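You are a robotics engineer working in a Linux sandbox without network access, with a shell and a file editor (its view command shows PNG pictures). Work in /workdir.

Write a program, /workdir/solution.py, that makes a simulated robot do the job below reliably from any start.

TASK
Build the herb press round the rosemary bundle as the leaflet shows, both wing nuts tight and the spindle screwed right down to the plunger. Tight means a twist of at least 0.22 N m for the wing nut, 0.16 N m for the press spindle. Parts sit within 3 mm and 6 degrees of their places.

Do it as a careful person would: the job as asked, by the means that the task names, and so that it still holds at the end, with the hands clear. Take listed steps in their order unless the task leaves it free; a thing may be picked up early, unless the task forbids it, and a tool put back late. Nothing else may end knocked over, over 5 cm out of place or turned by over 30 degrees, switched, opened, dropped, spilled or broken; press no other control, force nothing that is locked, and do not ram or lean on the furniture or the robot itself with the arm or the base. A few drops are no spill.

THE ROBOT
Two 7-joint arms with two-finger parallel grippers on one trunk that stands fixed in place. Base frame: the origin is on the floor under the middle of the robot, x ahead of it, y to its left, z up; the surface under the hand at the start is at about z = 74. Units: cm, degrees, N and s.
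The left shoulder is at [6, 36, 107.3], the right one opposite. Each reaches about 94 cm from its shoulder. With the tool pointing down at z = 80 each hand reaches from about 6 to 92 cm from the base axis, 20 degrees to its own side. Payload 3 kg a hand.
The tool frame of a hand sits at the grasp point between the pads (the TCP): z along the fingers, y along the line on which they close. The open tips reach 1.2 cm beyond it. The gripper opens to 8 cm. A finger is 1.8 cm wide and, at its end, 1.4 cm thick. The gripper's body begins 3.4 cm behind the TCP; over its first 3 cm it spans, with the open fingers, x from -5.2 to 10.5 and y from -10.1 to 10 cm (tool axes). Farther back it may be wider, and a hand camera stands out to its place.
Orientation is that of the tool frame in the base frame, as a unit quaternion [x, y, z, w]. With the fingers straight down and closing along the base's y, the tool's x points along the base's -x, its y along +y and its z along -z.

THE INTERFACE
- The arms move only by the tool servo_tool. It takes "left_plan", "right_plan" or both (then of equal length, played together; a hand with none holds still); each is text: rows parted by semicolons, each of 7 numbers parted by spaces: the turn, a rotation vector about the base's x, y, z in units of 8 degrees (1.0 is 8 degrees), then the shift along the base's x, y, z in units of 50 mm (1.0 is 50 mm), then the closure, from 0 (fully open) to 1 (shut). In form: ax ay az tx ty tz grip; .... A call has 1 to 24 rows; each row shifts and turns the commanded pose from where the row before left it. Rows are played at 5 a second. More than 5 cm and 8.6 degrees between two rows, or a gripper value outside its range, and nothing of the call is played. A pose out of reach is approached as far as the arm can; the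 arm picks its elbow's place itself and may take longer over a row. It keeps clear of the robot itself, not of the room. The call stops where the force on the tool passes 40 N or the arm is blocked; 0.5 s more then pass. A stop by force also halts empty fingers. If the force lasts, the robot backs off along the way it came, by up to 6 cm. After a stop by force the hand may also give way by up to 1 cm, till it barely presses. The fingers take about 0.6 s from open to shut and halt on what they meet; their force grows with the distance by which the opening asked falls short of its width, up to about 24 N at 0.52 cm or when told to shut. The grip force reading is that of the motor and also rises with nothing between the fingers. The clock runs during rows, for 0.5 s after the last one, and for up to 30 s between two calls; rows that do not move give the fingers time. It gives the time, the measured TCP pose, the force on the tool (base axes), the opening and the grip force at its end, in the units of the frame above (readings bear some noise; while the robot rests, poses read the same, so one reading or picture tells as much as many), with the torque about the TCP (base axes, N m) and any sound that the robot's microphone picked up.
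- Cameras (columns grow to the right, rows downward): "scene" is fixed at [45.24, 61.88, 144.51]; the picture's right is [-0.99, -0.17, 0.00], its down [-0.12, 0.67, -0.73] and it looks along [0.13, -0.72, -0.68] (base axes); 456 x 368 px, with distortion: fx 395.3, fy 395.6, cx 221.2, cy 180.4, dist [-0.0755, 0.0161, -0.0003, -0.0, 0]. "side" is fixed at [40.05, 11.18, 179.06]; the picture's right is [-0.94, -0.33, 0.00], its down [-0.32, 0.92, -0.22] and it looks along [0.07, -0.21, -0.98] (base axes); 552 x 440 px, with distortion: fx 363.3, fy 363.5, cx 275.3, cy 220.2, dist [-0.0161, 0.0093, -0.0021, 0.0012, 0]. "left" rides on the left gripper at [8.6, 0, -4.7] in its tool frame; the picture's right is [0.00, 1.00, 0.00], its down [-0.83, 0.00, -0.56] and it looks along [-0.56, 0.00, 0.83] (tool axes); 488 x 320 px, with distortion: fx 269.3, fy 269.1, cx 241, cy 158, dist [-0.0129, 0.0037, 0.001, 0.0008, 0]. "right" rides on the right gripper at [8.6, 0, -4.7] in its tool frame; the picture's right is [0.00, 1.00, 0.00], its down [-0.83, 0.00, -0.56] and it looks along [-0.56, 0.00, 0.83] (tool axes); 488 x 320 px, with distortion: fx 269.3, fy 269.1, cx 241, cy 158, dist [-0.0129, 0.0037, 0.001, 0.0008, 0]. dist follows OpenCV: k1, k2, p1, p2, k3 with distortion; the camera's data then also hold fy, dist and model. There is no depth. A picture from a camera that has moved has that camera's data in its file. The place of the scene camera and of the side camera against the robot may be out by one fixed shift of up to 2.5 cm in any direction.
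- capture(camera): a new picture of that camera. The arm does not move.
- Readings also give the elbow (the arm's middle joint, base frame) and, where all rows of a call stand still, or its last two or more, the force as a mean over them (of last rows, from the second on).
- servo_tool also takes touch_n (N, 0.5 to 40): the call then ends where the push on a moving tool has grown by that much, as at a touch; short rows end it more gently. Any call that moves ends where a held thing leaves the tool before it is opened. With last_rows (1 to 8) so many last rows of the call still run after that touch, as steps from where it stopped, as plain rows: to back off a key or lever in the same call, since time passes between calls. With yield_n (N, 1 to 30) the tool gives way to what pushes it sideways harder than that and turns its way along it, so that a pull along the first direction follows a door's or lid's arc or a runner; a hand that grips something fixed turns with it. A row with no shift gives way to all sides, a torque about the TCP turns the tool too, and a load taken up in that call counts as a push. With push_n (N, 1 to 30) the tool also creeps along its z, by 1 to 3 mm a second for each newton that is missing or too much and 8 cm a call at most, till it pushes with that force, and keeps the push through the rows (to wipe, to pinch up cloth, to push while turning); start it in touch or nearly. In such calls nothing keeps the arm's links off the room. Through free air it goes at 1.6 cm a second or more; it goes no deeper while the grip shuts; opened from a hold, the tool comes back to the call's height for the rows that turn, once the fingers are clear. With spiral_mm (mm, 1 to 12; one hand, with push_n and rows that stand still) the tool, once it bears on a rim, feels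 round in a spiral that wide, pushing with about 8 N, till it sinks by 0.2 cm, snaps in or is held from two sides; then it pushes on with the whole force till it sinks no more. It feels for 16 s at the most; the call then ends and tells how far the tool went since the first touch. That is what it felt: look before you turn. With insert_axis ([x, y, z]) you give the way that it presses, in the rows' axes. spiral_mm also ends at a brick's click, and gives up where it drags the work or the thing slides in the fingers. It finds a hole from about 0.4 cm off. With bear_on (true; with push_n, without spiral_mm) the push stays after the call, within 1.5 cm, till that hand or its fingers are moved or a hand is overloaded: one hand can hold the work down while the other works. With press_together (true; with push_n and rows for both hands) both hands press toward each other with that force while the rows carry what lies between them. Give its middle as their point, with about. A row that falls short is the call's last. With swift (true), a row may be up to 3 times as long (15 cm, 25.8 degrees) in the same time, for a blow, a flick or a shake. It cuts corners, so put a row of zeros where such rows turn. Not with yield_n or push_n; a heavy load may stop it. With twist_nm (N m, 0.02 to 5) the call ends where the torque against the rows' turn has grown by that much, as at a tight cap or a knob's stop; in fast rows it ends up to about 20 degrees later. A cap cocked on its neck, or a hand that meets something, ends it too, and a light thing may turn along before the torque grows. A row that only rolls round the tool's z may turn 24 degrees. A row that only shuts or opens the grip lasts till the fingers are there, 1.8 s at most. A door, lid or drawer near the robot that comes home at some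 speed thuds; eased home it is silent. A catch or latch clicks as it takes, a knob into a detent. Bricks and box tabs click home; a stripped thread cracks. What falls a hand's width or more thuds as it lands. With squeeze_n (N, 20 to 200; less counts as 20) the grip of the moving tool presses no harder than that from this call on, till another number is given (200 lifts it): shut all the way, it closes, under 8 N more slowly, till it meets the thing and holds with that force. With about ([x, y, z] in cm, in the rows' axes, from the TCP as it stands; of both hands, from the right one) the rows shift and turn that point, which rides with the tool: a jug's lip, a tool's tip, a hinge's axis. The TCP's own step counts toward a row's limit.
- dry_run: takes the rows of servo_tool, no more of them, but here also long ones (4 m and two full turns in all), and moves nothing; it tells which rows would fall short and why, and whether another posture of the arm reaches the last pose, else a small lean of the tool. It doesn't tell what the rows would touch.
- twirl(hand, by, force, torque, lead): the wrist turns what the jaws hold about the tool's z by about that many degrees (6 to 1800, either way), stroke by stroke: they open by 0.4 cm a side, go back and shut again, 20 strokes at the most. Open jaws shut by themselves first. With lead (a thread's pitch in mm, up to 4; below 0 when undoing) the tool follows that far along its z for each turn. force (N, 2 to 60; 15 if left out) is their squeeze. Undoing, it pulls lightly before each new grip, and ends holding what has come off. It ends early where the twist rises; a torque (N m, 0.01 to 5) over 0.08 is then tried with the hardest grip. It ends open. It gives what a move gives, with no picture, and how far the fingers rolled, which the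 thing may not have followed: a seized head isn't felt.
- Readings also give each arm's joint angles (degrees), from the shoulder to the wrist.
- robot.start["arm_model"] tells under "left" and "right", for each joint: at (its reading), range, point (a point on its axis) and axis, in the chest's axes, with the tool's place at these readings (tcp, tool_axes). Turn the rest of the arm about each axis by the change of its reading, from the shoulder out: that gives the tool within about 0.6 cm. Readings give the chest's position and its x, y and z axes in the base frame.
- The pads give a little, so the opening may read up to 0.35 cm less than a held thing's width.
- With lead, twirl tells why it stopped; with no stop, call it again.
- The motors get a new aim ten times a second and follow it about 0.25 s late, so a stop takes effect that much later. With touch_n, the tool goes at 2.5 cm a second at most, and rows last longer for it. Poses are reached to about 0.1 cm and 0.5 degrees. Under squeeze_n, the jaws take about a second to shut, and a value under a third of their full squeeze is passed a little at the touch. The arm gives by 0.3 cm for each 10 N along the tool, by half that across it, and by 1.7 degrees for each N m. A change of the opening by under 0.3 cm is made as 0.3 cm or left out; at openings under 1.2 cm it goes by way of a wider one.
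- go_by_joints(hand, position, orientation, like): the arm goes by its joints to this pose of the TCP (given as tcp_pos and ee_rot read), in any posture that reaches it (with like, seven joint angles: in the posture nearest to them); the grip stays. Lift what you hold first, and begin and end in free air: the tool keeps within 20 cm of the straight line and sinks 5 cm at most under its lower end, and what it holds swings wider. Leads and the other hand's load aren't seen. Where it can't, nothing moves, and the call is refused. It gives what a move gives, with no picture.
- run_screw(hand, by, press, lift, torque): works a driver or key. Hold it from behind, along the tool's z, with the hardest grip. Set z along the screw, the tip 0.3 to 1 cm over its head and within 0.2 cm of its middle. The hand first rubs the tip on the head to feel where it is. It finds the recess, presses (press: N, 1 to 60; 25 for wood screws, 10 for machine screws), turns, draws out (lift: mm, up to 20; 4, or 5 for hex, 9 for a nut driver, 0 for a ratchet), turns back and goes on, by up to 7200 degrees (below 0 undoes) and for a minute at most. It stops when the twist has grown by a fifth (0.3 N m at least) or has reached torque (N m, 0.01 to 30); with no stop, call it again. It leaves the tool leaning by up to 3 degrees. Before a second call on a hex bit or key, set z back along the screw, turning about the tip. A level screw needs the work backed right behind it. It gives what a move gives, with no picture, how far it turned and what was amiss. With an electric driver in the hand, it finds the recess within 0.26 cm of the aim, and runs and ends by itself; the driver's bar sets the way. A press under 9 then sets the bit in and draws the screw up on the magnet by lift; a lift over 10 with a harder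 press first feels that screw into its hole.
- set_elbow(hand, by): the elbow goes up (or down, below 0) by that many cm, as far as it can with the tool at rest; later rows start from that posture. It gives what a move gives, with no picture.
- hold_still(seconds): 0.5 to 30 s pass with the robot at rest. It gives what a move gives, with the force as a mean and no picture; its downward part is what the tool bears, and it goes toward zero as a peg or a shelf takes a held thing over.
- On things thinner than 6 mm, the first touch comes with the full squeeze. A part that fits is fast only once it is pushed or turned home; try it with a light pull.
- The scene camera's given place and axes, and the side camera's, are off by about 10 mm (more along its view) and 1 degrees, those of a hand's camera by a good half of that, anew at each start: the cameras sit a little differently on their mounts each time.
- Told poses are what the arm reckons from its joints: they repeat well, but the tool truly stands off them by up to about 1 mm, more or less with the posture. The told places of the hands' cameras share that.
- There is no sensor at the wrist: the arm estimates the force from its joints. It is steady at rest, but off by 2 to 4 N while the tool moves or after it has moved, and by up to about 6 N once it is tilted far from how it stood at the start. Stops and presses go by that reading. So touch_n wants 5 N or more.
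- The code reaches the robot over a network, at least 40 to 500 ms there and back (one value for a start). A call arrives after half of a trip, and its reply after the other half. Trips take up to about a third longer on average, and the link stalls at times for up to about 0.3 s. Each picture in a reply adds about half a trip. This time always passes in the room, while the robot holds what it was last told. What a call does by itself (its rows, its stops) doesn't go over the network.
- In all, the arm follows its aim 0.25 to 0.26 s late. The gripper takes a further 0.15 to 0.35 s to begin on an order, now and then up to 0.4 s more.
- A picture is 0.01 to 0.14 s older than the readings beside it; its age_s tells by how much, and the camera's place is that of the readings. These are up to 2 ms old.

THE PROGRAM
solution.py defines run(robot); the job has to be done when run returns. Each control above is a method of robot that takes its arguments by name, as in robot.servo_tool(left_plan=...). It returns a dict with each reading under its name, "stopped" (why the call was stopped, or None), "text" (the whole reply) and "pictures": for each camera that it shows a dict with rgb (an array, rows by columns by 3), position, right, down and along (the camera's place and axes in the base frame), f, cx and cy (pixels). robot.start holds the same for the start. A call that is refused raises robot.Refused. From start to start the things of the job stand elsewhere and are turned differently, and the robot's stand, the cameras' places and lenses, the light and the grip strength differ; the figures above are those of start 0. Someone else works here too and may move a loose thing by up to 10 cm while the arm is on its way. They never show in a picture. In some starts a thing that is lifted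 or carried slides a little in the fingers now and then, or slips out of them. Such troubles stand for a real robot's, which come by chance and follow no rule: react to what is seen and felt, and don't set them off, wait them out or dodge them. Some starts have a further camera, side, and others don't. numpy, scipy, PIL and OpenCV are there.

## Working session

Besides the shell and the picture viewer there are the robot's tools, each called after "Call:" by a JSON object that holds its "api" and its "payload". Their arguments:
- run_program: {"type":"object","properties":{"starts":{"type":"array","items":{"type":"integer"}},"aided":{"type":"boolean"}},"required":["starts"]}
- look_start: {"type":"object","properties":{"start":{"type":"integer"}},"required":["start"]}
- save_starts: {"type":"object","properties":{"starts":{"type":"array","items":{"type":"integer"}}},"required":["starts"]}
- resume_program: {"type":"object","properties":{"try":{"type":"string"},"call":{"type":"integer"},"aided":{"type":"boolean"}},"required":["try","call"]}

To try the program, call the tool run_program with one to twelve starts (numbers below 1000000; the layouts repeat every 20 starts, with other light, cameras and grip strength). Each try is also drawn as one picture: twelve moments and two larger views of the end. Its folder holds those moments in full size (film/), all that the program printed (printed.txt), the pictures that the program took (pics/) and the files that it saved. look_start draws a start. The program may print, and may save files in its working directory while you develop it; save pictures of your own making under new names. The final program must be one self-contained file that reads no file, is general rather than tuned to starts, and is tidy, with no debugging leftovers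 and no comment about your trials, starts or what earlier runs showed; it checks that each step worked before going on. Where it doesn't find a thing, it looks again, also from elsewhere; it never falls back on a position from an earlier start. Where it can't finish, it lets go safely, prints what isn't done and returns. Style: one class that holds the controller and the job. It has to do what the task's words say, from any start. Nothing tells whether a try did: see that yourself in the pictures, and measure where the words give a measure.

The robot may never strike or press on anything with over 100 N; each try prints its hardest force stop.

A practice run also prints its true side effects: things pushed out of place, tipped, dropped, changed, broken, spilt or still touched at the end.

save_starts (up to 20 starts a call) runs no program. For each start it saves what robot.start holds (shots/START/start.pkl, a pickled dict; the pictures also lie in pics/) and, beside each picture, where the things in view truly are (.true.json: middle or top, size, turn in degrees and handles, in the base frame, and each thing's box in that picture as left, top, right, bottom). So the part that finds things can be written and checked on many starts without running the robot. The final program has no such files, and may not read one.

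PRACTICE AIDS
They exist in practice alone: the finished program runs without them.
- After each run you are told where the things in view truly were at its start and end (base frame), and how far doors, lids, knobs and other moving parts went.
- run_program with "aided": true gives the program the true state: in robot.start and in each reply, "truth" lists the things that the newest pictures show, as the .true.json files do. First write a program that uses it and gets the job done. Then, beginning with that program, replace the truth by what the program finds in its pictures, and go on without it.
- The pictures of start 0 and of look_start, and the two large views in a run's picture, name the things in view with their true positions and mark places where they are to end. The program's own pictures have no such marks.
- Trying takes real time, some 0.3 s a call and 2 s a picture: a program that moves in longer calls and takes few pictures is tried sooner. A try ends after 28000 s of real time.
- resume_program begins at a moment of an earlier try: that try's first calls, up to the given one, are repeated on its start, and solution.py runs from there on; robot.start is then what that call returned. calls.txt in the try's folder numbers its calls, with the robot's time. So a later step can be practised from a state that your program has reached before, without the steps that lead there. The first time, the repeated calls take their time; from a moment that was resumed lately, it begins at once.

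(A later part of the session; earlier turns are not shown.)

```bash
cd /workdir; wc -l src/*.py; cat src/40_press.py | sed -n 1,420p
```

```text
   95 src/10_head.py
  107 src/20_shapes.py
   48 src/25_parts.py
  257 src/30_vision.py
  230 src/35_search.py
  191 src/38_plan.py
  798 src/40_press.py
 1726 total


class HerbPress:
    """Finds the parts with the hand cameras and builds the press with both arms."""

    def __init__(self, robot):
        self.robot, self.now = robot, robot.start
        self.aim = {hand: self.measured(hand) for hand in HANDS}
        self.closure = {hand: 0.0 for hand in HANDS}
        self.bias, self.mounts, self.white = {}, {}, {}
        self.parts, self.load, self.working = [], None, None
        self.setbacks, self.snags, self.undone = Counter(), [], list(ORDER)

    # Moving

    def call(self, control, **arguments):
        reply = getattr(self.robot, control)(**arguments)
        self.now = {**self.now, **reply}
        return reply

    def measured(self, hand):
        return pose(self.now[f"{hand}_tcp_pos"], Rotation.from_quat(self.now[f"{hand}_ee_rot"]).as_matrix())

    def width(self, hand):
        return self.now[f"{hand}_gripper_width"]

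    def snagged(self):
        """Tells whether the arm has met something in the last call."""
        return "leant on" in self.now["text"] or "was blocked" in self.now["text"]

    def play(self, paths, **options):
        """Leads each hand along its poses; tells whether all got to their ends."""
        paths = {hand: [self.aim[hand], *path] for hand, path in paths.items()}
        arrived = True
        for first in range(0, max(map(len, paths.values())) - 1, 24):
            plans = {f"{hand}_plan": plan_text(path[first:first + 25], self.closure[hand]) for hand, path in paths.items()}
            if self.call("servo_tool", **plans, **options)["stopped"] or self.snagged():
                arrived = False
                break
        if self.snagged():
            self.snags += [path[-1] for path in paths.values()]
        if self.parts and (self.snagged() or "passed its limit" in self.now["text"]):
            self.part("base").score = 0
        for hand, path in paths.items():
            seen = self.measured(hand)
            arrived = arrived and np.linalg.norm(seen[:3, 3] - path[-1][:3, 3]) < 0.5
            arrived = arrived and np.linalg.norm(turn_between(seen, path[-1])) < 3
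            self.aim[hand] = path[-1] if arrived else seen
        return arrived

    def move(self, hand, goal, step=4.5, **options):
        return self.play({hand: leg(hand, self.aim[hand], goal, step)}, **options)

    def back_off(self, hand, by=7.0, **options):
        start = self.aim[hand]
        near, far = (shifted(start, out * way_out(start)) for out in (min(by, 3), by))
        return self.play({hand: leg(hand, start, near, 1.0) + leg(hand, near, far, 2.5)}, **options)

    def set_jaws(self, hand, opening, **options):
        self.closure[hand] = 1 - opening / 8
        self.call("servo_tool", **{f"{hand}_plan": plan_text([self.aim[hand]] * 2, self.closure[hand])}, **options)

    def room(self, hand, tool, scene):
        """How far the hand at a pose, with its forearm and its load, stays from everything."""
        shapes = [(np.vstack([HAND_BOXES, finger_boxes(8 * (1 - self.closure[hand]))]), tool), (ARM_BOXES, wrist_pose(hand, tool))]
        if self.load and self.load.hand == hand:
            shapes.append((self.load.part.boxes, tool @ self.load.held))
        return min(gaps(boxes, at, scene).min() for boxes, at in shapes)

    def lift_elbow(self, hand):
        """Brings an elbow that has swung aside back up, so that the forearm comes from above."""
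        aside = np.cross(unit(outward(hand, self.aim[hand])), self.now[f"{hand}_elbow"] - SHOULDER[hand])[2]
        if abs(aside) > 10 and leaning(self.aim[hand]) < 30:
            with suppress(self.robot.Refused):
                self.call("set_elbow", hand=hand, by=15)

    def travel(self, hand, goal):
        """Goes up, across and down to a pose, no higher than it takes to clear everything.

        A flat pose is reached by way of an upright one, so that the wrist bends the way that keeps it high.
        """
        self.lift_elbow(hand)
        start, scene = self.aim[hand], self.scene()
        bends = leaning(goal) > 45 and angle_between(start[:3, 2], goal[:3, 2]) > 12
        lowest = max(start[2, 3], goal[2, 3], 88 * bends)
        for height in np.arange(lowest, max(lowest, 108) + 1, 2.0):
            stops = [shifted(tool, Z * (height - tool[2, 3])) for tool in (start, goal)]
            if bends:
                stops.insert(1, hand_down(stops[0][:3, 3], np.mean([wrist_roll(hand, stop)[1] for stop in stops])))
            if all(self.room(hand, tool, scene) > 2.4 for tool in route(hand, stops, 2.5, 12)):
                break
        path = leg(hand, start, stops[0], 3) + route(hand, stops)
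        if bends:
            if not self.play({hand: path}) or self.now[f"{hand}_joint angles"][5] < 10:
                self.snags.append(goal)
                return False
            path = []
        path += leg(hand, stops[-1], goal, 2.5)
        return self.play({hand: path}) or (not self.now["stopped"] and not self.snagged() and self.move(hand, goal))

    def take_turn(self, hand):
        """Lets one hand work while the other waits at its side of the table."""
        for other in HANDS:
            if other != hand and self.working in (other, None):
                self.travel(other, PARKED[other])
        self.working = hand

    def in_reach(self, hand, *tools):
        """Asks the robot whether the hand can go through the poses."""
        self.take_turn(hand)
        path = [self.aim[hand]]
        for tool in tools:
            path += leg(hand, path[-1], tool, 25, 50)
        reply = self.robot.dry_run(**{f"{hand}_plan": plan_text(path[:25], self.closure[hand])})
        return "fall short" not in reply["text"]

    # Seeing

    def part(self, kind):
        return next(part for part in self.parts if part.kind == kind)

    def others(self, *parts):
        return [other for other in self.parts if all(other is not part for part in parts)]

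    def loose(self):
        return [part for part in self.others(self.load and self.load.part) if part.kind in ORDER and not part.mate]

    def floors(self):
        return [part for part in self.parts if part.kind in FLOORS]

    def scene(self, *left_out):
        """Points on all that a hand may not touch."""
        parts = self.others(*left_out, self.load and self.load.part)
        clouds = [apply(part.pose, part.cloud) for part in parts]
        return Record(points=np.vstack(clouds), owners=np.repeat(np.arange(len(clouds)), [len(cloud) for cloud in clouds]),
                      floors=[part for part in parts if part.kind in FLOORS], snags=self.snags)

    def snap(self, hand):
        return make_view(self.call("capture", camera=hand)["pictures"][hand], hand, self.width(hand))

    def correct(self, view):
        view.tool = shifted(view.tool, -self.bias[view.hand])
        view.eye = view.tool @ self.mounts[view.hand]
        describe(view, self.white[view.hand])
        return view

    def look(self, hand):
        """A picture from where the hand stands. The right board is followed in it, and a part that has gone is missed."""
        view = self.correct(self.snap(hand))
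        self.aim[hand] = view.tool
        if self.load and self.load.hand == hand:
            self.load.part.pose = view.tool @ self.load.held
        board = self.part("right board")
        trial = changed(board)
        if fit_pose(trial, [view], (0.08, 0.08, 1e-3, 1e-3, 1e-3, 0.3), self.others(board)) > 0.35:
            board.pose = trial.pose
        for part in self.loose():
            others, points = self.others(part), apply(part.pose, part.cloud[thinned(len(part.cloud), 60)])
            near = np.linalg.norm(centre(part) - view.eye[:3, 3]) < 45
            if part.score > FAIR and near and in_sight(view, points, others).mean() > 0.6:
                part.score *= rate(changed(part), [view], (0.3, 0.3, 0.2, 3, 3, 5), others, reaches=(3, 2, 1)) > MISSING
        return view

    def survey(self, take):
        """Pictures of the whole work area from many sides, by both hands at once."""
        self.closure, self.working = dict.fromkeys(HANDS, 0.0), None
        for hand in HANDS:
            self.move(hand, shifted(self.aim[hand], Z * max(100 - self.aim[hand][2, 3], 0)))
        stops = [{hand: hand_down([50, 30 * SIDE[hand], 106]) for hand in HANDS}]
        for numbers in zip(*SURVEY_ORDER.values()):
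            stops.append({})
            for hand, (eye, target, right) in zip(HANDS, (SURVEY[k] for k in numbers)):
                mirror = np.array([1, SIDE[hand], 1])
                stops[-1][hand] = camera_pose(eye * mirror, [*target, TABLE] * mirror, right)
        views = []
        for stop in stops:
            count = max(len(leg(hand, self.aim[hand], stop[hand])) for hand in HANDS)
            self.play({hand: leg(hand, self.aim[hand], stop[hand], count=count) for hand in HANDS})
            views += [take(hand) for hand in HANDS]
        return views

    def first_look(self):
        """Calibrates the hand cameras and finds all parts."""
        offsets = {hand: [] for hand in HANDS}

        def take(hand):
            view = self.snap(hand)
            offsets[hand].append(view.tool[:3, 3] - self.measured(hand)[:3, 3])
            return view

        views, clouds = self.survey(take), []
        for hand in HANDS:
            own = [view for view in views if view.hand == hand]
            self.bias[hand] = np.mean(offsets[hand], axis=0)
            self.mounts[hand], cloud = calibrate(own)
            self.white[hand] = table_white(own)
            clouds.append(cloud - self.bias[hand])
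        views = [self.correct(view) for view in views]
        areas = {"base": ((46, -24), (88, 24)), "left board": ((44, 4), (86, 50)), "right board": ((44, -54), (86, -8))}
        for kind, area in areas.items():
            self.parts.append(search(kind, views, area, self.parts, tries=3 if kind == "base" else 2)[0])
        self.part("right board").pose = right_way_round(self.part("right board"), views)
        fit_mounts(self.parts, views, self.mounts)
        self.parts.append(find_leaflet(np.vstack(clouds), centre(self.part("base"))[0] + 14))
        for board, kinds in (("left board", ("pan", "disc", "bundle", "plunger", "tube")),
                             ("right board", ("sleeve", "sleeve", "crossbar", "spindle", "nut", "nut"))):
            middle = centre(self.part(board))[:2]
            for kind in kinds:
                self.parts.append(search(kind, views, (middle - 18, middle + 18), self.parts)[0])
        fit_mounts([part for part in self.parts if part.views and part.score > 0.6], views, self.mounts)
        for part in self.others(self.part("leaflet")):
            self.set_upright(part)
            part.score = min(part.score, SURE - 0.01) if part.kind == "nut" else part.score

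    def set_upright(self, part, height=None):
        """Takes a part that stands nearly upright to stand quite so, at a height if that is known, and fits it anew."""
        height = TABLE if part.kind in FLOORS else height
        if angle_between(part.pose[:3, 2], Z) < 4.5:
            foot = centre(part) - Z * part.middle[2]
            foot[2] = foot[2] if height is None else height
            part.pose = shifted(frame(foot, Z, part.pose[:3, 0]), -part.pose[:3, :2] @ part.middle[:2])
            slack = (0.3, 0.3, 0.3 if height is None else 1e-3, 1e-3, 1e-3, 3)
            fit_pose(part, part.views, slack, self.others(part), reaches=(1.5, 1, 1))

    def look_round(self, point, distance):
        """Pictures of a point from three sides."""
        hand = min(HANDS, key=lambda h: np.linalg.norm(point - SHOULDER[h]) - 12 * (h == self.working))
        self.take_turn(hand)
        self.closure[hand] = 0.0
        azimuth, scene, views = bearing(point - SHOULDER[hand]), self.scene(), []
        for side in (-60, 0, 60):
            options = []
            for further, rise, aside in grid((0, 0, 0), (2, 2, 2), 1).astype(int):
                slope, way = np.radians((52, 40, 64)[rise]), heading(azimuth + side + (0, -20, 20)[aside])
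                tool = camera_pose(point + (distance + 6 * further) * (Z * np.sin(slope) - way * np.cos(slope)), point)
                options.append((pose_cost(hand, tool, 8, scene) + further + 0.2 * (rise + aside), tool))
            cost, tool = min(options, key=lambda option: option[0])
            if np.isfinite(cost) and self.travel(hand, tool):
                views.append(self.look(hand))
        return views

    def look_closer(self, part, others):
        """A copy of the part at the pose that suits close pictures of its place best."""
        middle = centre(part)
        views = self.look_round(middle, 14 + 2.2 * part.radius)
        self.follow_press(views)
        points = self.scene(part).points
        top = points[np.linalg.norm(points[:, :2] - middle[:2], axis=1) < 2.5, 2].max(initial=ground(middle[None], self.floors())[0])
        span, step = (2.4, 0.6) if part.radius > 2.6 else (1.5, 0.5)
        spots = grid([*(middle[:2] - span), TABLE], [*(middle[:2] + span), min(top, middle[2] + 2) + 0.5], step)
        choices = [(turn, np.vstack([middle, spots - Z * ((part.cloud - part.middle) @ turn[2]).min()]))
                   for turn in [part.pose[:3, :3], *STANCES[part.kind].all]]
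        best = best_fit(part, choices, views, others, count=4 if part.radius > 2.6 else 12)
        return changed(best, views=views, score=best.score * (1 if len(views) > 1 else 0.6))

    def find(self, part):
        """Looks for a part from close by, then in the surroundings, then on the whole table; tells whether it is found."""
        others, middle = self.others(part), np.array([*centre(part)[:2], TABLE + 2])
        best = self.look_closer(part, others)
        for wide in (False, True, True):
            if best.score > FAIR:
                break
            views = self.survey(self.look) if wide else self.look_round(middle, 36)
            area = WORK_AREA if wide else (middle[:2] - 14, middle[:2] + 14)
            for guess in search(part.kind, views, area, others)[:4]:
                if best.score <= FAIR and guess.score > 0.3:
                    best = max(best, self.look_closer(guess, others), key=lambda trial: trial.score)
        if best.score > LIKELY:
            part.pose, part.views, part.score = best.pose, best.views, 1.0
            self.set_upright(part)
        return best.score > LIKELY

    def clear_doubts(self):
        """Finds the press and the loose parts anew where their places are in doubt."""
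        base = self.part("base")
        if base.score < FAIR:
            self.follow_press(self.look_round(base.pose[:3, 3] + 4 * Z, 30))
        for part in [base, *self.loose()]:
            if part.score < FAIR and not self.find(part):
                part.score = FAIR

    def confirm(self, part, view, least=LIKELY):
        """Fits a part to a new view and its earlier ones; tells whether the new view shows it.

        One view can't tell height from distance, so a part that was put in its place keeps its height and its tilt.
        """
        free = bool(part.views) and not part.mate
        slack = (0.3, 0.3, 0.2, 3, 3, 5) if free else (0.15, 0.15, 1e-3, 1e-3, 1e-3, 5)
        trial, others = changed(part, views=[view] + part.views[:3]), self.others(part)
        fit_pose(trial, trial.views, slack, others)
        if rate(changed(trial), [view], np.multiply(slack, 0.2), others, reaches=(1.5, 1)) < least:
            return False
        part.pose = trial.pose
        if free:
            part.views = trial.views
            self.set_upright(part)
        return True

    def follow_press(self, views):
        """Follows the base, and with it all that is mounted, in views from near by; if it has gone, it is looked for there."""
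        base = self.part("base")
        members = [base] + [part for part in self.parts if part.mate]
        press, others = joined(members), self.others(*members)
        if base.score >= FAIR:
            views = [view for view in views if np.linalg.norm(view.eye[:3, 3] - centre(press)) < 32]
        if sum(len(visible_edges(view, press, others)[0]) for view in views) < 80:
            return
        share = max(fit_pose(press, views, (0.1, 0.1, 1e-3, 1e-3, 1e-3, 0.6), others) for _ in range(2))
        if base.score < FAIR or share < 0.3:
            spots = centre(press) + grid((-10, -10, 0), (10, 10, 0), 0.5)
            choices = [(turn @ press.pose[:3, :3], spots) for turn in spun(3, 3, rolls=range(-24, 25, 3))]
            press = best_fit(press, choices, views, others, (1, 1, 1e-3, 1e-3, 1e-3, 5))
            base.score = float(press.score > (LIKELY if len(views) > 1 else FAIR))
        if base.score >= FAIR:
            change = press.pose @ inverse(base.pose)
            for part in members:
                if np.linalg.norm(apply(change, centre(part)) - centre(part)) > 0.15:
                    part.views = list(views)
                part.pose = change @ part.pose

    def measure_load(self, view):
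        """Finds how the part sits in the fingers, where it may have slid or swung; tells whether it is seen there."""
        part, anyhow = self.load.part, self.load.part.kind in ("nut", "crossbar") and self.load.grip.low
        best = slid(part, view, [0] if anyhow else np.arange(-1, 2.6, 0.25))
        free = changed(best)
        free.score = fit_pose(free, [view], LOOSE[anyhow], (), view.tool) / FULL_SHARE
        trials = [free] if max(best.score, free.score) > SURE else [free, swung(part, view, anyhow)]
        for trial in trials:
            if best.score < 1 and trial.score > best.score + 0.15 + 0.12 * np.linalg.norm(centre(trial) - centre(best)):
                best = trial
        if best.score > LIKELY and np.linalg.norm(apply(best.pose, part.cloud) - apply(part.pose, part.cloud), axis=1).max() > 0.22:
            part.pose, self.load.held = best.pose, inverse(view.tool) @ best.pose
        return best.score > LIKELY

    # Planning

    def pickups(self, part):
        """The ways to take a part, the best first."""
        scene, ways = self.scene(), []
        for flip, grip in product(flips(part), GRIPS[part.kind]):
            for yaw in grip.yaws:
                tool = grip_pose(changed(part, pose=part.pose @ flip), grip, yaw, scene.floors)
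                cost = grip.cost + grip.low * leaning(tool) / 25 + self.setbacks[id(part), id(grip)]
                for hand in HANDS:
                    across = max(-SIDE[hand] * centre(part)[1] - 8, 0) / 4 + 0.3 * (hand != self.working)
                    ways.append(Record(hand=hand, grip=grip, flip=flip, yaw=yaw, tool=tool,
                                       cost=cost + across + pose_cost(hand, tool, grip.opening, scene)))
        return sorted((way for way in ways if np.isfinite(way.cost)), key=lambda way: way.cost)

    def placements(self, hand, held, opening, target, scene):
        """The ways to bring a part, so held, to a place, the best first."""
        options, turning = [], target.thread is NUT_THREAD
        for yaw in target.yaws:
            tool = goal_pose(target, yaw, target.drop) @ inverse(held)
            roll, unwound = wrist_roll(hand, tool)
            if not turning or (roll > 40 and tool[2, 2] < -0.96):
                cost = pose_cost(hand, tool, target.opening or opening, scene)
                cost += abs(unwound - wrist_roll(hand, self.aim[hand])[1]) / 400
                if np.isfinite(cost) and stretch(hand, shifted(tool, Z * (target.entry + 1.5))) < REACH:
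                    options.append(Record(cost=cost, yaw=yaw, tool=tool))
        return sorted(options, key=lambda way: way.cost)

    def plan(self, part, pickups, target):
        """The best pickup from which the part can go on to the place, or None."""
        scene, onward = self.scene(part), {}
        pickups = [way for way in pickups if not (target and way.grip.rough)]
        for way in pickups:
            key = (way.hand, id(way.grip))
            if key not in onward:
                held = inverse(way.tool) @ part.pose @ way.flip
                onward[key] = self.placements(way.hand, held, way.grip.opening, target, scene) if target else [Record(cost=0)]
        ways = [(way, onward[way.hand, id(way.grip)]) for way in pickups if onward[way.hand, id(way.grip)]]
        for way, ends in sorted(ways, key=lambda pair: pair[0].cost + pair[1][0].cost)[:10]:
            if self.in_reach(way.hand, shifted(way.tool, 7 * way_out(way.tool)), way.tool):
                if not target or any(self.in_reach(way.hand, shifted(end.tool, 5 * Z), end.tool) for end in ends[:3]):
                    return way
        return None

    def stopovers(self, part, target):
        """Places where a part can be put to be taken anew: upright, or lying the right way for being raised."""
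        top, axis, like = GRIPS[part.kind][0], part.pose[:3, 2], part.pose
        hands = [hand for hand in HANDS if self.placements(hand, inverse(top.tool), top.opening, target, self.scene(part))]
        if part.kind == "spindle":
            yield place(self.part("right board"), (8, 3, 3.0), entry=1.3)
        elif part.kind == "nut" and axis[2] < 0.7:
            like = frame((0, 0, 0), axis * [1, 1, 0], part.pose[:3, 0])
            yield from self.ledges(part, hands)
        elif part.kind != "sleeve":
            upright = frame((0, 0, 0), Z, part.pose[:3, 0 if abs(part.pose[2, 0]) < 0.7 else 1])
            yield from self.handy(part, self.clear_spots(part, upright), top, hands or HANDS)
        yield from self.lying_spots(part, like)

    def ledges(self, nut, hands):
        """The best of the raised places on which a flat hand can stand a nut: on the stand, else on the crossbar."""
        held, scene, found = inverse(RAISING_GRIPS["nut"].tool), self.scene(nut), []
        for mate, points, takers, risk in (("right board", product((7.3, 8.7), (2.3, 3.7), [4.3]), ["right"], 0),
                                           ("crossbar", [(-2.6, 0, 1.4), (2.6, 0, 1.4), (0, 0, 1.8)], hands or HANDS, 2)):
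            spots = [place(self.part(mate), at, entry=0.3, drop=0.3, opening=5.0, snug=False) for at in points]
            for spot in self.handy(nut, spots, GRIPS["nut"][0], takers):
                found += [(way.cost + risk, spot) for way in self.placements("right", held, 5.0, spot, scene)[:1]]
        found.sort(key=lambda pair: pair[0])
        return [spot for cost, spot in found if cost < found[0][0] + 1]

    def lying_spots(self, part, like):
        """A few clear spots from which a part that lies like a pose can well be taken to be raised."""
        if part.kind not in RAISING_GRIPS or like[2, 2] > 0.7:
            return []
        return self.handy(part, self.clear_spots(part, like), RAISING_GRIPS[part.kind], ["right"])

    def handy(self, part, spots, grip, hands):
        """The first few of the spots, each with the yaws at which one of the hands can best take the part again by a grip."""
        scene, found = self.scene(part), []
        for spot in spots:
            tools = [grip_pose(changed(part, pose=goal_pose(spot, yaw)), grip, 0, scene.floors) for yaw in range(0, 360, 15)]
            costs = [min(pose_cost(hand, tool, grip.opening, scene) + (abs(wrist_roll(hand, tool)[0]) > 100) for hand in hands)
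                     for tool in tools]
            costs = {yaw: min(costs[(yaw + turn) // 15 % 24] for turn in grip.yaws) for yaw in spot.yaws}
            least = max(min(costs.values()), 0.5)
            found.append((least, changed(spot, yaws=[yaw for yaw in costs if costs[yaw] < least + 0.5])))
            if sum(cost < 1 for cost, _ in found) == 4:
```

```bash
cd /workdir; sed -n 420,860p src/40_press.py
```

```text
            if sum(cost < 1 for cost, _ in found) == 4:
                break
        return [spot for _, spot in sorted(found, key=lambda pair: pair[0])[:4] if spot.yaws]

    def clear_spots(self, part, like):
        """Places on the boards with room round the part, turned like a pose and then about the upright, the best first."""
        points, turn, yaws, spots = self.scene(part).points, like[:3, :3], range(0, 360, 15), []
        tall = cKDTree(points[points[:, 2] > TABLE + BOARD + 0.2, :2])
        outline = part.cloud[thinned(len(part.cloud), 60)]
        for board in (self.part("left board"), self.part("right board")):
            stance = pose(turn=board.pose[:3, :3].T) @ pose([*(-turn @ part.middle)[:2], -(part.cloud @ turn[2]).min()], turn)
            spreads = np.array([apply(pose(turn=Z * yaw) @ stance, outline) for yaw in yaws])
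            for at in grid((-10, -12, BOARD), (10, 12, BOARD), 2.5):
                room = tall.query(apply(board.pose, spreads + at)[..., :2], distance_upper_bound=5)[0].min(axis=1).clip(max=5)
                room *= (np.abs(spreads + at)[..., :2] < board.solids[0].outline.max(axis=0) - 0.3).all(axis=(1, 2))
                free = [yaw for yaw, gap in zip(yaws, room) if gap > 1.5]
                if free:
                    far = np.linalg.norm(apply(board.pose, at) - centre(part)) / 5
                    spots.append((far - room.max(), place(board, at, 0.3, 0.3, yaws=free, snug=False, stance=stance)))
        return [spot for _, spot in sorted(spots, key=lambda pair: pair[0])]

    # Handling

    def grasp(self, part, way):
        """Looks at a part once more, goes down round it and closes the fingers; tells whether they hold it."""
        hand, grip, expected, part.pose = way.hand, way.grip, centre(part), part.pose @ way.flip
        self.take_turn(hand)
        self.closure[hand] = 1 - grip.opening / 8
        if not self.travel(hand, shifted(way.tool, 7 * way_out(way.tool))):
            return False
        if not self.confirm(part, self.look(hand)):
            part.score = 0
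            return False
        if np.linalg.norm(centre(part) - expected) > 0.5:
            return False
        tool = grip_pose(part, grip, way.yaw, self.floors())
        self.move(hand, shifted(tool, 4.5 * way_out(tool)))
        self.move(hand, tool, 0.5, touch_n=9)
        if np.linalg.norm(self.aim[hand][:3, 3] - tool[:3, 3]) < 0.35:
            self.set_jaws(hand, 0, squeeze_n=20 if part.kind == "bundle" else 200)
            if grip.widths[0] < self.width(hand) < grip.widths[1]:
                self.load = Record(part=part, hand=hand, grip=grip, held=inverse(tool) @ part.pose, taken=tool)
                return True
            self.set_jaws(hand, grip.opening)
        self.back_off(hand)
        self.setbacks[id(part), id(grip)] += 1
        part.score = 0
        return False

    def holding(self):
        """Tells whether the load is still in the fingers; if it isn't, its place is in doubt."""
        load = self.load
        if load and (self.width(load.hand) < load.grip.widths[0] or self.now[f"{load.hand}_finger_force"] < 6):
            load.part.pose, load.part.score, self.load = self.aim[load.hand] @ load.held, 0, None
        return self.load is not None

    def release(self):
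        """Opens the fingers where they are and draws back; the part's place is then in doubt."""
        load, self.load = self.load, None
        self.set_jaws(load.hand, load.grip.opening)
        load.part.pose, load.part.score = self.aim[load.hand] @ load.held, 0
        self.back_off(load.hand)

    def pick(self, part, way):
        """Takes a part and lifts it, unless it turns out to be fast; tells whether it is held."""
        if not self.grasp(part, way):
            return False
        self.back_off(way.hand, 6, touch_n=15)
        if self.holding() and self.now["stopped"]:
            self.move(way.hand, self.load.taken, 0.5, touch_n=20)
            self.release()
            self.setbacks[id(part), id(way.grip)] += 1
        if self.holding():
            self.measure_load(self.look(way.hand))
        return self.holding()

    def lower(self, hand, bottom, entry):
        """Goes straight down to just below a height or to a touch, slowly where one is expected."""
        start, heights = self.aim[hand], [self.aim[hand][2, 3]]
        while heights[-1] > bottom - 0.15:
            wary = min(abs(heights[-1] - entry), abs(heights[-1] - bottom)) < 0.8
            heights.append(max(heights[-1] - (0.15 if wary else 0.45), bottom - 0.15))
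        self.play({hand: [shifted(start, Z * (z - start[2, 3])) for z in heights[1:]]}, touch_n=6)
        self.aim[hand] = shifted(start, Z * (self.measured(hand)[2, 3] - start[2, 3]))

    def insert(self, hand, tool, target, taps):
        """Lowers the load into its place, tapping round for the opening where it meets a rim; tells whether it went in."""
        bottom, entry = tool[2, 3], tool[2, 3] - target.drop + target.entry
        enough = max(bottom + (0.25 if target.snug else 0.6), entry - 0.6)
        for aside in taps:
            self.move(hand, shifted(tool, aside + Z * (entry + 0.6 - bottom)), 0.4, touch_n=8)
            for _ in range(2):
                if self.holding() and not self.snagged() and self.aim[hand][2, 3] > bottom + 0.25:
                    self.lower(hand, bottom - (0.4 if target.thread else 0), entry)
            if not self.holding() or self.snagged() or not enough < self.aim[hand][2, 3] < entry + 0.4:
                break
        if target.thread is SPINDLE_THREAD:
            return self.is_fast(hand) or self.feel_in(hand)
        return self.holding() and (self.aim[hand][2, 3] <= enough or self.is_fast(hand))

    def is_fast(self, hand):
        """Tells by a light pull whether the load is fast where it is."""
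        start = self.aim[hand]
        if self.holding():
            self.move(hand, shifted(start, 0.9 * Z), 0.2, touch_n=10)
        return self.holding() and self.aim[hand][2, 3] < start[2, 3] + 0.4

    def feel_in(self, hand):
        """Presses the load down and circles with it for its hole; tells whether it is fast in there."""
        if self.holding():
            still = plan_text([self.aim[hand]] * 4, self.closure[hand])
            self.call("servo_tool", **{f"{hand}_plan": still}, push_n=8, spiral_mm=4, insert_axis=[0, 0, -1])
            self.aim[hand] = self.measured(hand)
        return self.is_fast(hand)

    def put(self, target):
        """Brings the load to a place and lowers it there; tells whether it arrived. The fingers stay shut."""
        hand, part, hover = self.load.hand, self.load.part, Z * (target.entry - target.drop + 2.5)
        missed = []
        for attempt in range(4):
            ways = self.placements(hand, self.load.held, self.load.grip.opening, target, self.scene())
            ways.sort(key=lambda way: way.cost + 0.6 * sum(abs(wrap(way.yaw - yaw)) < 40 for yaw in missed))
            way = next((way for way in ways[:6] if self.in_reach(hand, shifted(way.tool, hover), way.tool)), None)
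            if not way:
                return False
            arrived = self.travel(hand, shifted(way.tool, hover))
            view = self.look(hand)
            if not self.holding() or not (self.measure_load(view) or self.load.grip.rough):
                return False
            self.follow_press([view])
            if attempt and target.mate.mate:
                self.confirm(target.mate, view)
            tool = goal_pose(target, way.yaw, target.drop) @ inverse(self.load.held)
            if arrived and np.linalg.norm(tool[:3, 3] - way.tool[:3, 3]) < 1.8 and np.linalg.norm(turn_between(tool, way.tool)) < 8:
                self.move(hand, shifted(tool, hover), 0.6)
                tapping = attempt and target.snug and target.thread is not SPINDLE_THREAD
                if self.insert(hand, tool, target, TAPS if tapping else TAPS[:1]):
                    part.pose, part.views = goal_pose(target, way.yaw), []
                    return True
                if not self.holding():
                    return False
                missed.append(way.yaw)
                self.move(hand, shifted(self.aim[hand], Z * max(tool[2, 3] + hover[2] - self.aim[hand][2, 3], 1)), 1.0)
        return False

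    def let_go(self, target):
        """Opens the fingers, draws back and looks whether the part has stayed."""
        hand, part = self.load.hand, self.load.part
        self.set_jaws(hand, target.opening or self.load.grip.opening)
        self.load = None
        self.back_off(hand)
        self.closure[hand] = 0.0
        self.set_jaws(hand, 8)
        view = self.look(hand)
        self.follow_press([view])
        part.score = float(self.confirm(part, view) and self.is_at(part, target) if target.snug else self.confirm(part, view, SURE))

    def set_down(self, target=None):
        """Puts the load down: at a stopover on the way to a place, else on a clear spot as it hangs, else by touch alone."""
        hand, part = self.load.hand, self.load.part
        part.pose = shifted(self.load.taken, (self.aim[hand] - self.load.taken)[:3, 3]) @ self.load.held
        spots = self.lying_spots(part, part.pose) + self.clear_spots(part, part.pose)[:3]
        for spot in [*(self.stopovers(part, target) if target and not self.load.grip.rough else []), *spots]:
            if self.holding() and self.put(spot):
                self.let_go(spot)
        if self.holding():
            spot = goal_pose(spots[0])[:3, 3] if spots else centre(self.part(f"{hand} board"))
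            self.travel(hand, hand_down(spot + Z * (2 * part.radius + 2), swing_twist(self.aim[hand])[1]))
            self.lower(hand, spot[2] + 1.4, spot[2] + 2.5)
            self.release()

    def make_room(self, part):
        """For a part that no hand can get at: has it looked at again, and from the second time on moves a neighbour away."""
        part.score = 0
        self.setbacks[id(part)] += 1
        if self.setbacks[id(part)] > 5:
            raise RuntimeError(f"no hand can get at the {part.kind}")
        neighbours = [other for other in self.loose() if other is not part and self.setbacks[id(part)] > 1]
        for other in sorted(neighbours, key=lambda other: np.linalg.norm(centre(other) - centre(part)) - other.radius)[:2]:
            way = self.plan(other, self.pickups(other), None)
            if way and self.pick(other, way):
                self.set_down()
                return

    def is_at(self, part, target):
        """Tells whether a part sits in its place; one on a thread may still lean, or may have gone down some way."""
        goal = goal_pose(target)
        aside, above = np.linalg.norm((centre(part) - apply(goal, part.middle))[:2]), (part.pose - goal)[2, 3]
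        lean = angle_between(part.pose[:3, 2], Z)
        if target.thread:
            return aside < 0.6 and lean < 15 and -0.4 - target.thread.depth < above < 0.5
        askew = min(abs(wrap(bearing(part.pose[:, 0]) - bearing(goal[:, 0]) - yaw)) for yaw in target.yaws)
        return aside < (0.5 if len(part.views) > 1 else 0.3) and lean < 5 and -0.4 < above < 0.3 and askew < 8

    def carry(self, part, target):
        """Takes a part to its place, or to a stopover where it can't go there at once."""
        pickups = self.pickups(part)
        plans = ((goal, self.plan(part, pickups, goal)) for goal in chain([target], self.stopovers(part, target), [None]))
        goal, way = next((plan for plan in plans if plan[1]), (None, None))
        if not way:
            self.make_room(part)
        elif self.pick(part, way) and goal and self.put(goal):
            if goal.thread is not NUT_THREAD:
                self.let_go(goal)
        elif self.holding():
            self.set_down(target)

    def centre_bundle(self, bundle):
        """Where the bundle has landed off the press's middle, shifts the tube and so the bundle; tells whether that was tried."""
        tube, off = self.part("tube"), (bundle.pose - self.part("base").pose)[:3, 3] * [1, 1, 0]
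        if np.linalg.norm(off) < 0.25 or self.setbacks["centring"] > 1:
            return False
        self.setbacks["centring"] += 1
        way = self.plan(tube, [way for way in self.pickups(tube) if abs(way.grip.lean) < 15], None)
        if way and self.grasp(tube, way):
            self.move(way.hand, shifted(self.aim[way.hand], -0.7 * off), 0.1, touch_n=8)
            self.release()
        tube.score, bundle.score = 1.0, 0
        return True

    def install(self, part, target):
        """Works on a part until it sits in its place, and is seated and tight if it has a thread."""
        tight, depth = not target.thread, target.thread.depth if target.thread else 0
        for _ in range(14):
            if not self.load:
                self.clear_doubts()
            if part.score < SURE and not self.find(part):
                raise RuntimeError(f"the {part.kind} can't be found")
            goal = goal_pose(target, above=-depth)
            if not self.is_at(part, target):
                self.carry(part, target)
            elif not tight or (part.pose - goal)[2, 3] > 0.3:
                tight = self.screw_down(part, target)
            elif part.kind != "bundle" or not self.centre_bundle(part):
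                part.mate = target.mate
                self.set_upright(part, goal[2, 3])
                off = (goal - part.pose)[:3, 3] * [1, 1, 0]
                part.pose = shifted(part.pose, unit(off) * min(np.linalg.norm(off), 0.12))
                return
        raise RuntimeError(f"the {part.kind} won't go into its place")

    def stroke(self, thread, angle, step, **options):
        """Turns the load clockwise by an angle, or to where the wrist's range ends; tells whether nothing stopped it."""
        hand, part = self.load.hand, self.load.part
        start, axis = self.aim[hand], part.pose[:3, 3]
        angle = np.clip(wrist_roll(hand, start)[0] + ROLL - 5, 0, angle)
        angles = np.linspace(0, angle, int(angle / step) + 2)[1:]
        self.play({hand: [shifted(turned(start, -Z * a, axis), -Z * 1.3 * thread.pitch * a / 360) for a in angles]}, **options)
        angle = wrist_roll(hand, start)[0] - wrist_roll(hand, self.aim[hand])[0]
        part.pose = shifted(part.pose, -Z * thread.pitch * angle / 360)
        return not self.now["stopped"]

    def wrench(self, hand):
        """The force on a hand, and the torque about the upright."""
        return np.array([*self.now[f"{hand}_ft_force"], self.now[f"{hand}_moment"][2]])

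    def screw_down(self, part, target):
        """Screws a part down, stroke by stroke; tells whether it has borne well over the twist asked."""
        thread, seated, tight = target.thread, goal_pose(target)[2, 3] - target.thread.depth, False
        if not self.load:
            way = self.plan(part, [way for way in self.pickups(part) if way.grip.lean == 0], None)
            if not way or not self.grasp(part, way):
                return False
        hand, height = self.load.hand, self.load.grip.tool[2, 3]
        self.move(hand, hand_down(part.pose[:3, 3] + Z * height, swing_twist(self.aim[hand])[1]), 0.3)
        idle = self.wrench(hand)
        for count in range(int(3 * thread.depth / thread.pitch) + 8):
            fast = count > 0 and part.pose[2, 3] - seated > 0.7 * thread.pitch + 0.1 + 0.1 * thread.depth
            if not self.stroke(thread, 360, 20 if fast else 8, twist_nm=0.55 if fast else thread.torque + 0.2):
                for _ in range(9):
                    self.stroke(thread, 3.5, 8)
                    if (self.wrench(hand) - idle)[3] > thread.torque + 0.25:
                        break
            if not self.holding():
                break
            strained = self.wrench(hand)
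            self.set_jaws(hand, thread.opening)
            strain = strained - self.wrench(hand)
            tight = strain[3] > thread.torque + 0.12
            if tight:
                break
            part.pose = shifted(part.pose, [*np.clip(0.012 * strain[:2], -0.15, 0.15), max(seated - part.pose[2, 3], 0)])
            roll, yaw = wrist_roll(hand, self.aim[hand])
            back = 0 if roll > 45 - ROLL else (ROLL - roll) // thread.flats * thread.flats
            level = hand_down(part.pose[:3, 3] + Z * height, yaw)
            self.play({hand: [level] + [turned(level, Z * a, level[:3, 3]) for a in np.linspace(0, back, int(back / 23) + 2)[1:]]})
            idle = self.wrench(hand)
            self.set_jaws(hand, 0)
        self.set_jaws(hand, thread.opening)
        self.load, part.score = None, 0
        self.back_off(hand)
        return tight

    def wanted_shift(self):
        """The best free slide of the base: the left hand has to reach its middle, the right one both rods and the last parts.

        The ring and the rods stay behind the boards' front, and so well over the table.
        """
        base, scene = self.part("base"), self.scene(self.part("base"))
        spots = [("left", base.pose[:3, 3])] + [("right", apply(base.pose, X * x)) for x in (-ROD_SPREAD, ROD_SPREAD)]
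        front = min(apply(board.pose, board.cloud)[:, 0].min() for board in self.others(base) if board.kind in FLOORS)
        plate, *works = (apply(base.pose, s.points)[:, 0].min() - front for s in base.solids)
        bar = apply(base.pose, np.outer(np.linspace(-9, 9, 7), X))
        late = np.array([centre(part) for part in self.parts if part.kind in ("nut", "spindle", "crossbar")])

        def drawback(shift):
            excess = max(np.linalg.norm((spot + shift - SHOULDER[hand])[:2]) for hand, spot in spots) - 77
            crowding = 14 - np.linalg.norm(late[:, None] - bar - shift, axis=2).min()
            return 4 * max(excess, 0) + 1.5 * max(crowding, 0) + 0.5 * max(-3 - plate - shift[0], 0) + np.linalg.norm(shift)

        nearest = gaps(base.boxes[:1], base.pose, scene)[:-1]
        for shift in sorted(grid((-20, -10, 0), (0, 10, 0), 1), key=drawback):
            path = [shifted(base.pose, shift * share) for share in np.linspace(0, 1, 6)[1:]]
            if min(works) + shift[0] > -1.5 or shift[0] == 0:
                if all((gaps(base.boxes[:1], at, scene)[:-1] >= np.minimum(nearest - 0.01, 1.0)).all() for at in path):
                    return shift
        return np.zeros(3)

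    def bring_base_near(self):
        """Slides the base, pinched by its ring, to where both hands can work on it."""
        base = self.part("base")
        for _ in range(4):
            self.clear_doubts()
            shift, scene = self.wanted_shift(), self.scene(base)
            if np.linalg.norm(shift) < 1.5:
                return
            shift = shift + unit(shift)
            ways = [way for way in self.pickups(base)
                    if all(np.isfinite(pose_cost(way.hand, shifted(way.tool, shift * share), 2, scene)) for share in (0.33, 0.66, 1))]
            way = self.plan(base, ways, None)
            if way and self.grasp(base, way):
                hand, start = way.hand, self.aim[way.hand]
                self.play({hand: [shifted(start, Z * 0.1)] + leg(hand, shifted(start, Z * 0.1), shifted(start, shift + Z * 0.1), 0.8)})
                base.pose, base.score, self.load = shifted(base.pose, (self.aim[hand] - start)[:3, 3] * [1, 1, 0]), 0, None
                self.set_jaws(hand, 2)
                self.back_off(hand)

    # The job

    def places(self):
        """Where the parts go, in the leaflet's order."""
        base, part, rods = self.part("base"), self.part, (-ROD_SPREAD, ROD_SPREAD)
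        return [place(base, (0, 0, 1.6), entry=0.5),
                place(part("pan"), (0, 0, 0.4), entry=1.1, drop=0.3, opening=6.5),
                place(part("disc"), (0, 0, 1.2), entry=0.9, opening=6.6),
                place(part("tube"), (0, 0, 0), entry=6, drop=3.7),
                place(part("tube"), (0, 0, 5), entry=1, drop=0.1),
                *[place(base, (x, 0, 1.6), entry=13.4, drop=1.8) for x in rods],
                place(base, (0, 0, 12.6), entry=2.4, yaws=BOTH_WAYS),
                *[place(base, (x, 0, 14.8), entry=0.2, thread=NUT_THREAD) for x in rods],
                place(part("crossbar"), (0, 0, 1.6), entry=0.2, thread=SPINDLE_THREAD)]

    def build(self):
        self.first_look()
        self.bring_base_near()
        for kind, target in zip(ORDER, self.places()):
            loose = [part for part in self.loose() if part.kind == kind]
            self.install(max(loose, key=lambda part: part.score + 0.2 * part.pose[2, 2]), target)
            self.undone.pop(0)

    def finish(self):
        """Puts any load down and takes both hands away."""
        if self.holding():
            self.set_down()
        for hand in HANDS:
            self.travel(hand, PARKED[hand])


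def run(robot):
    press = HerbPress(robot)
    for stage in (press.build, press.finish):
        try:
            stage()
        except Exception as trouble:
            print(f"Stopped: {trouble}.")
    if press.undone:
        print(f"Not fitted: {', '.join(press.undone)}.")
    else:
        print("The press is built, with both wing nuts and the spindle tight.")
```

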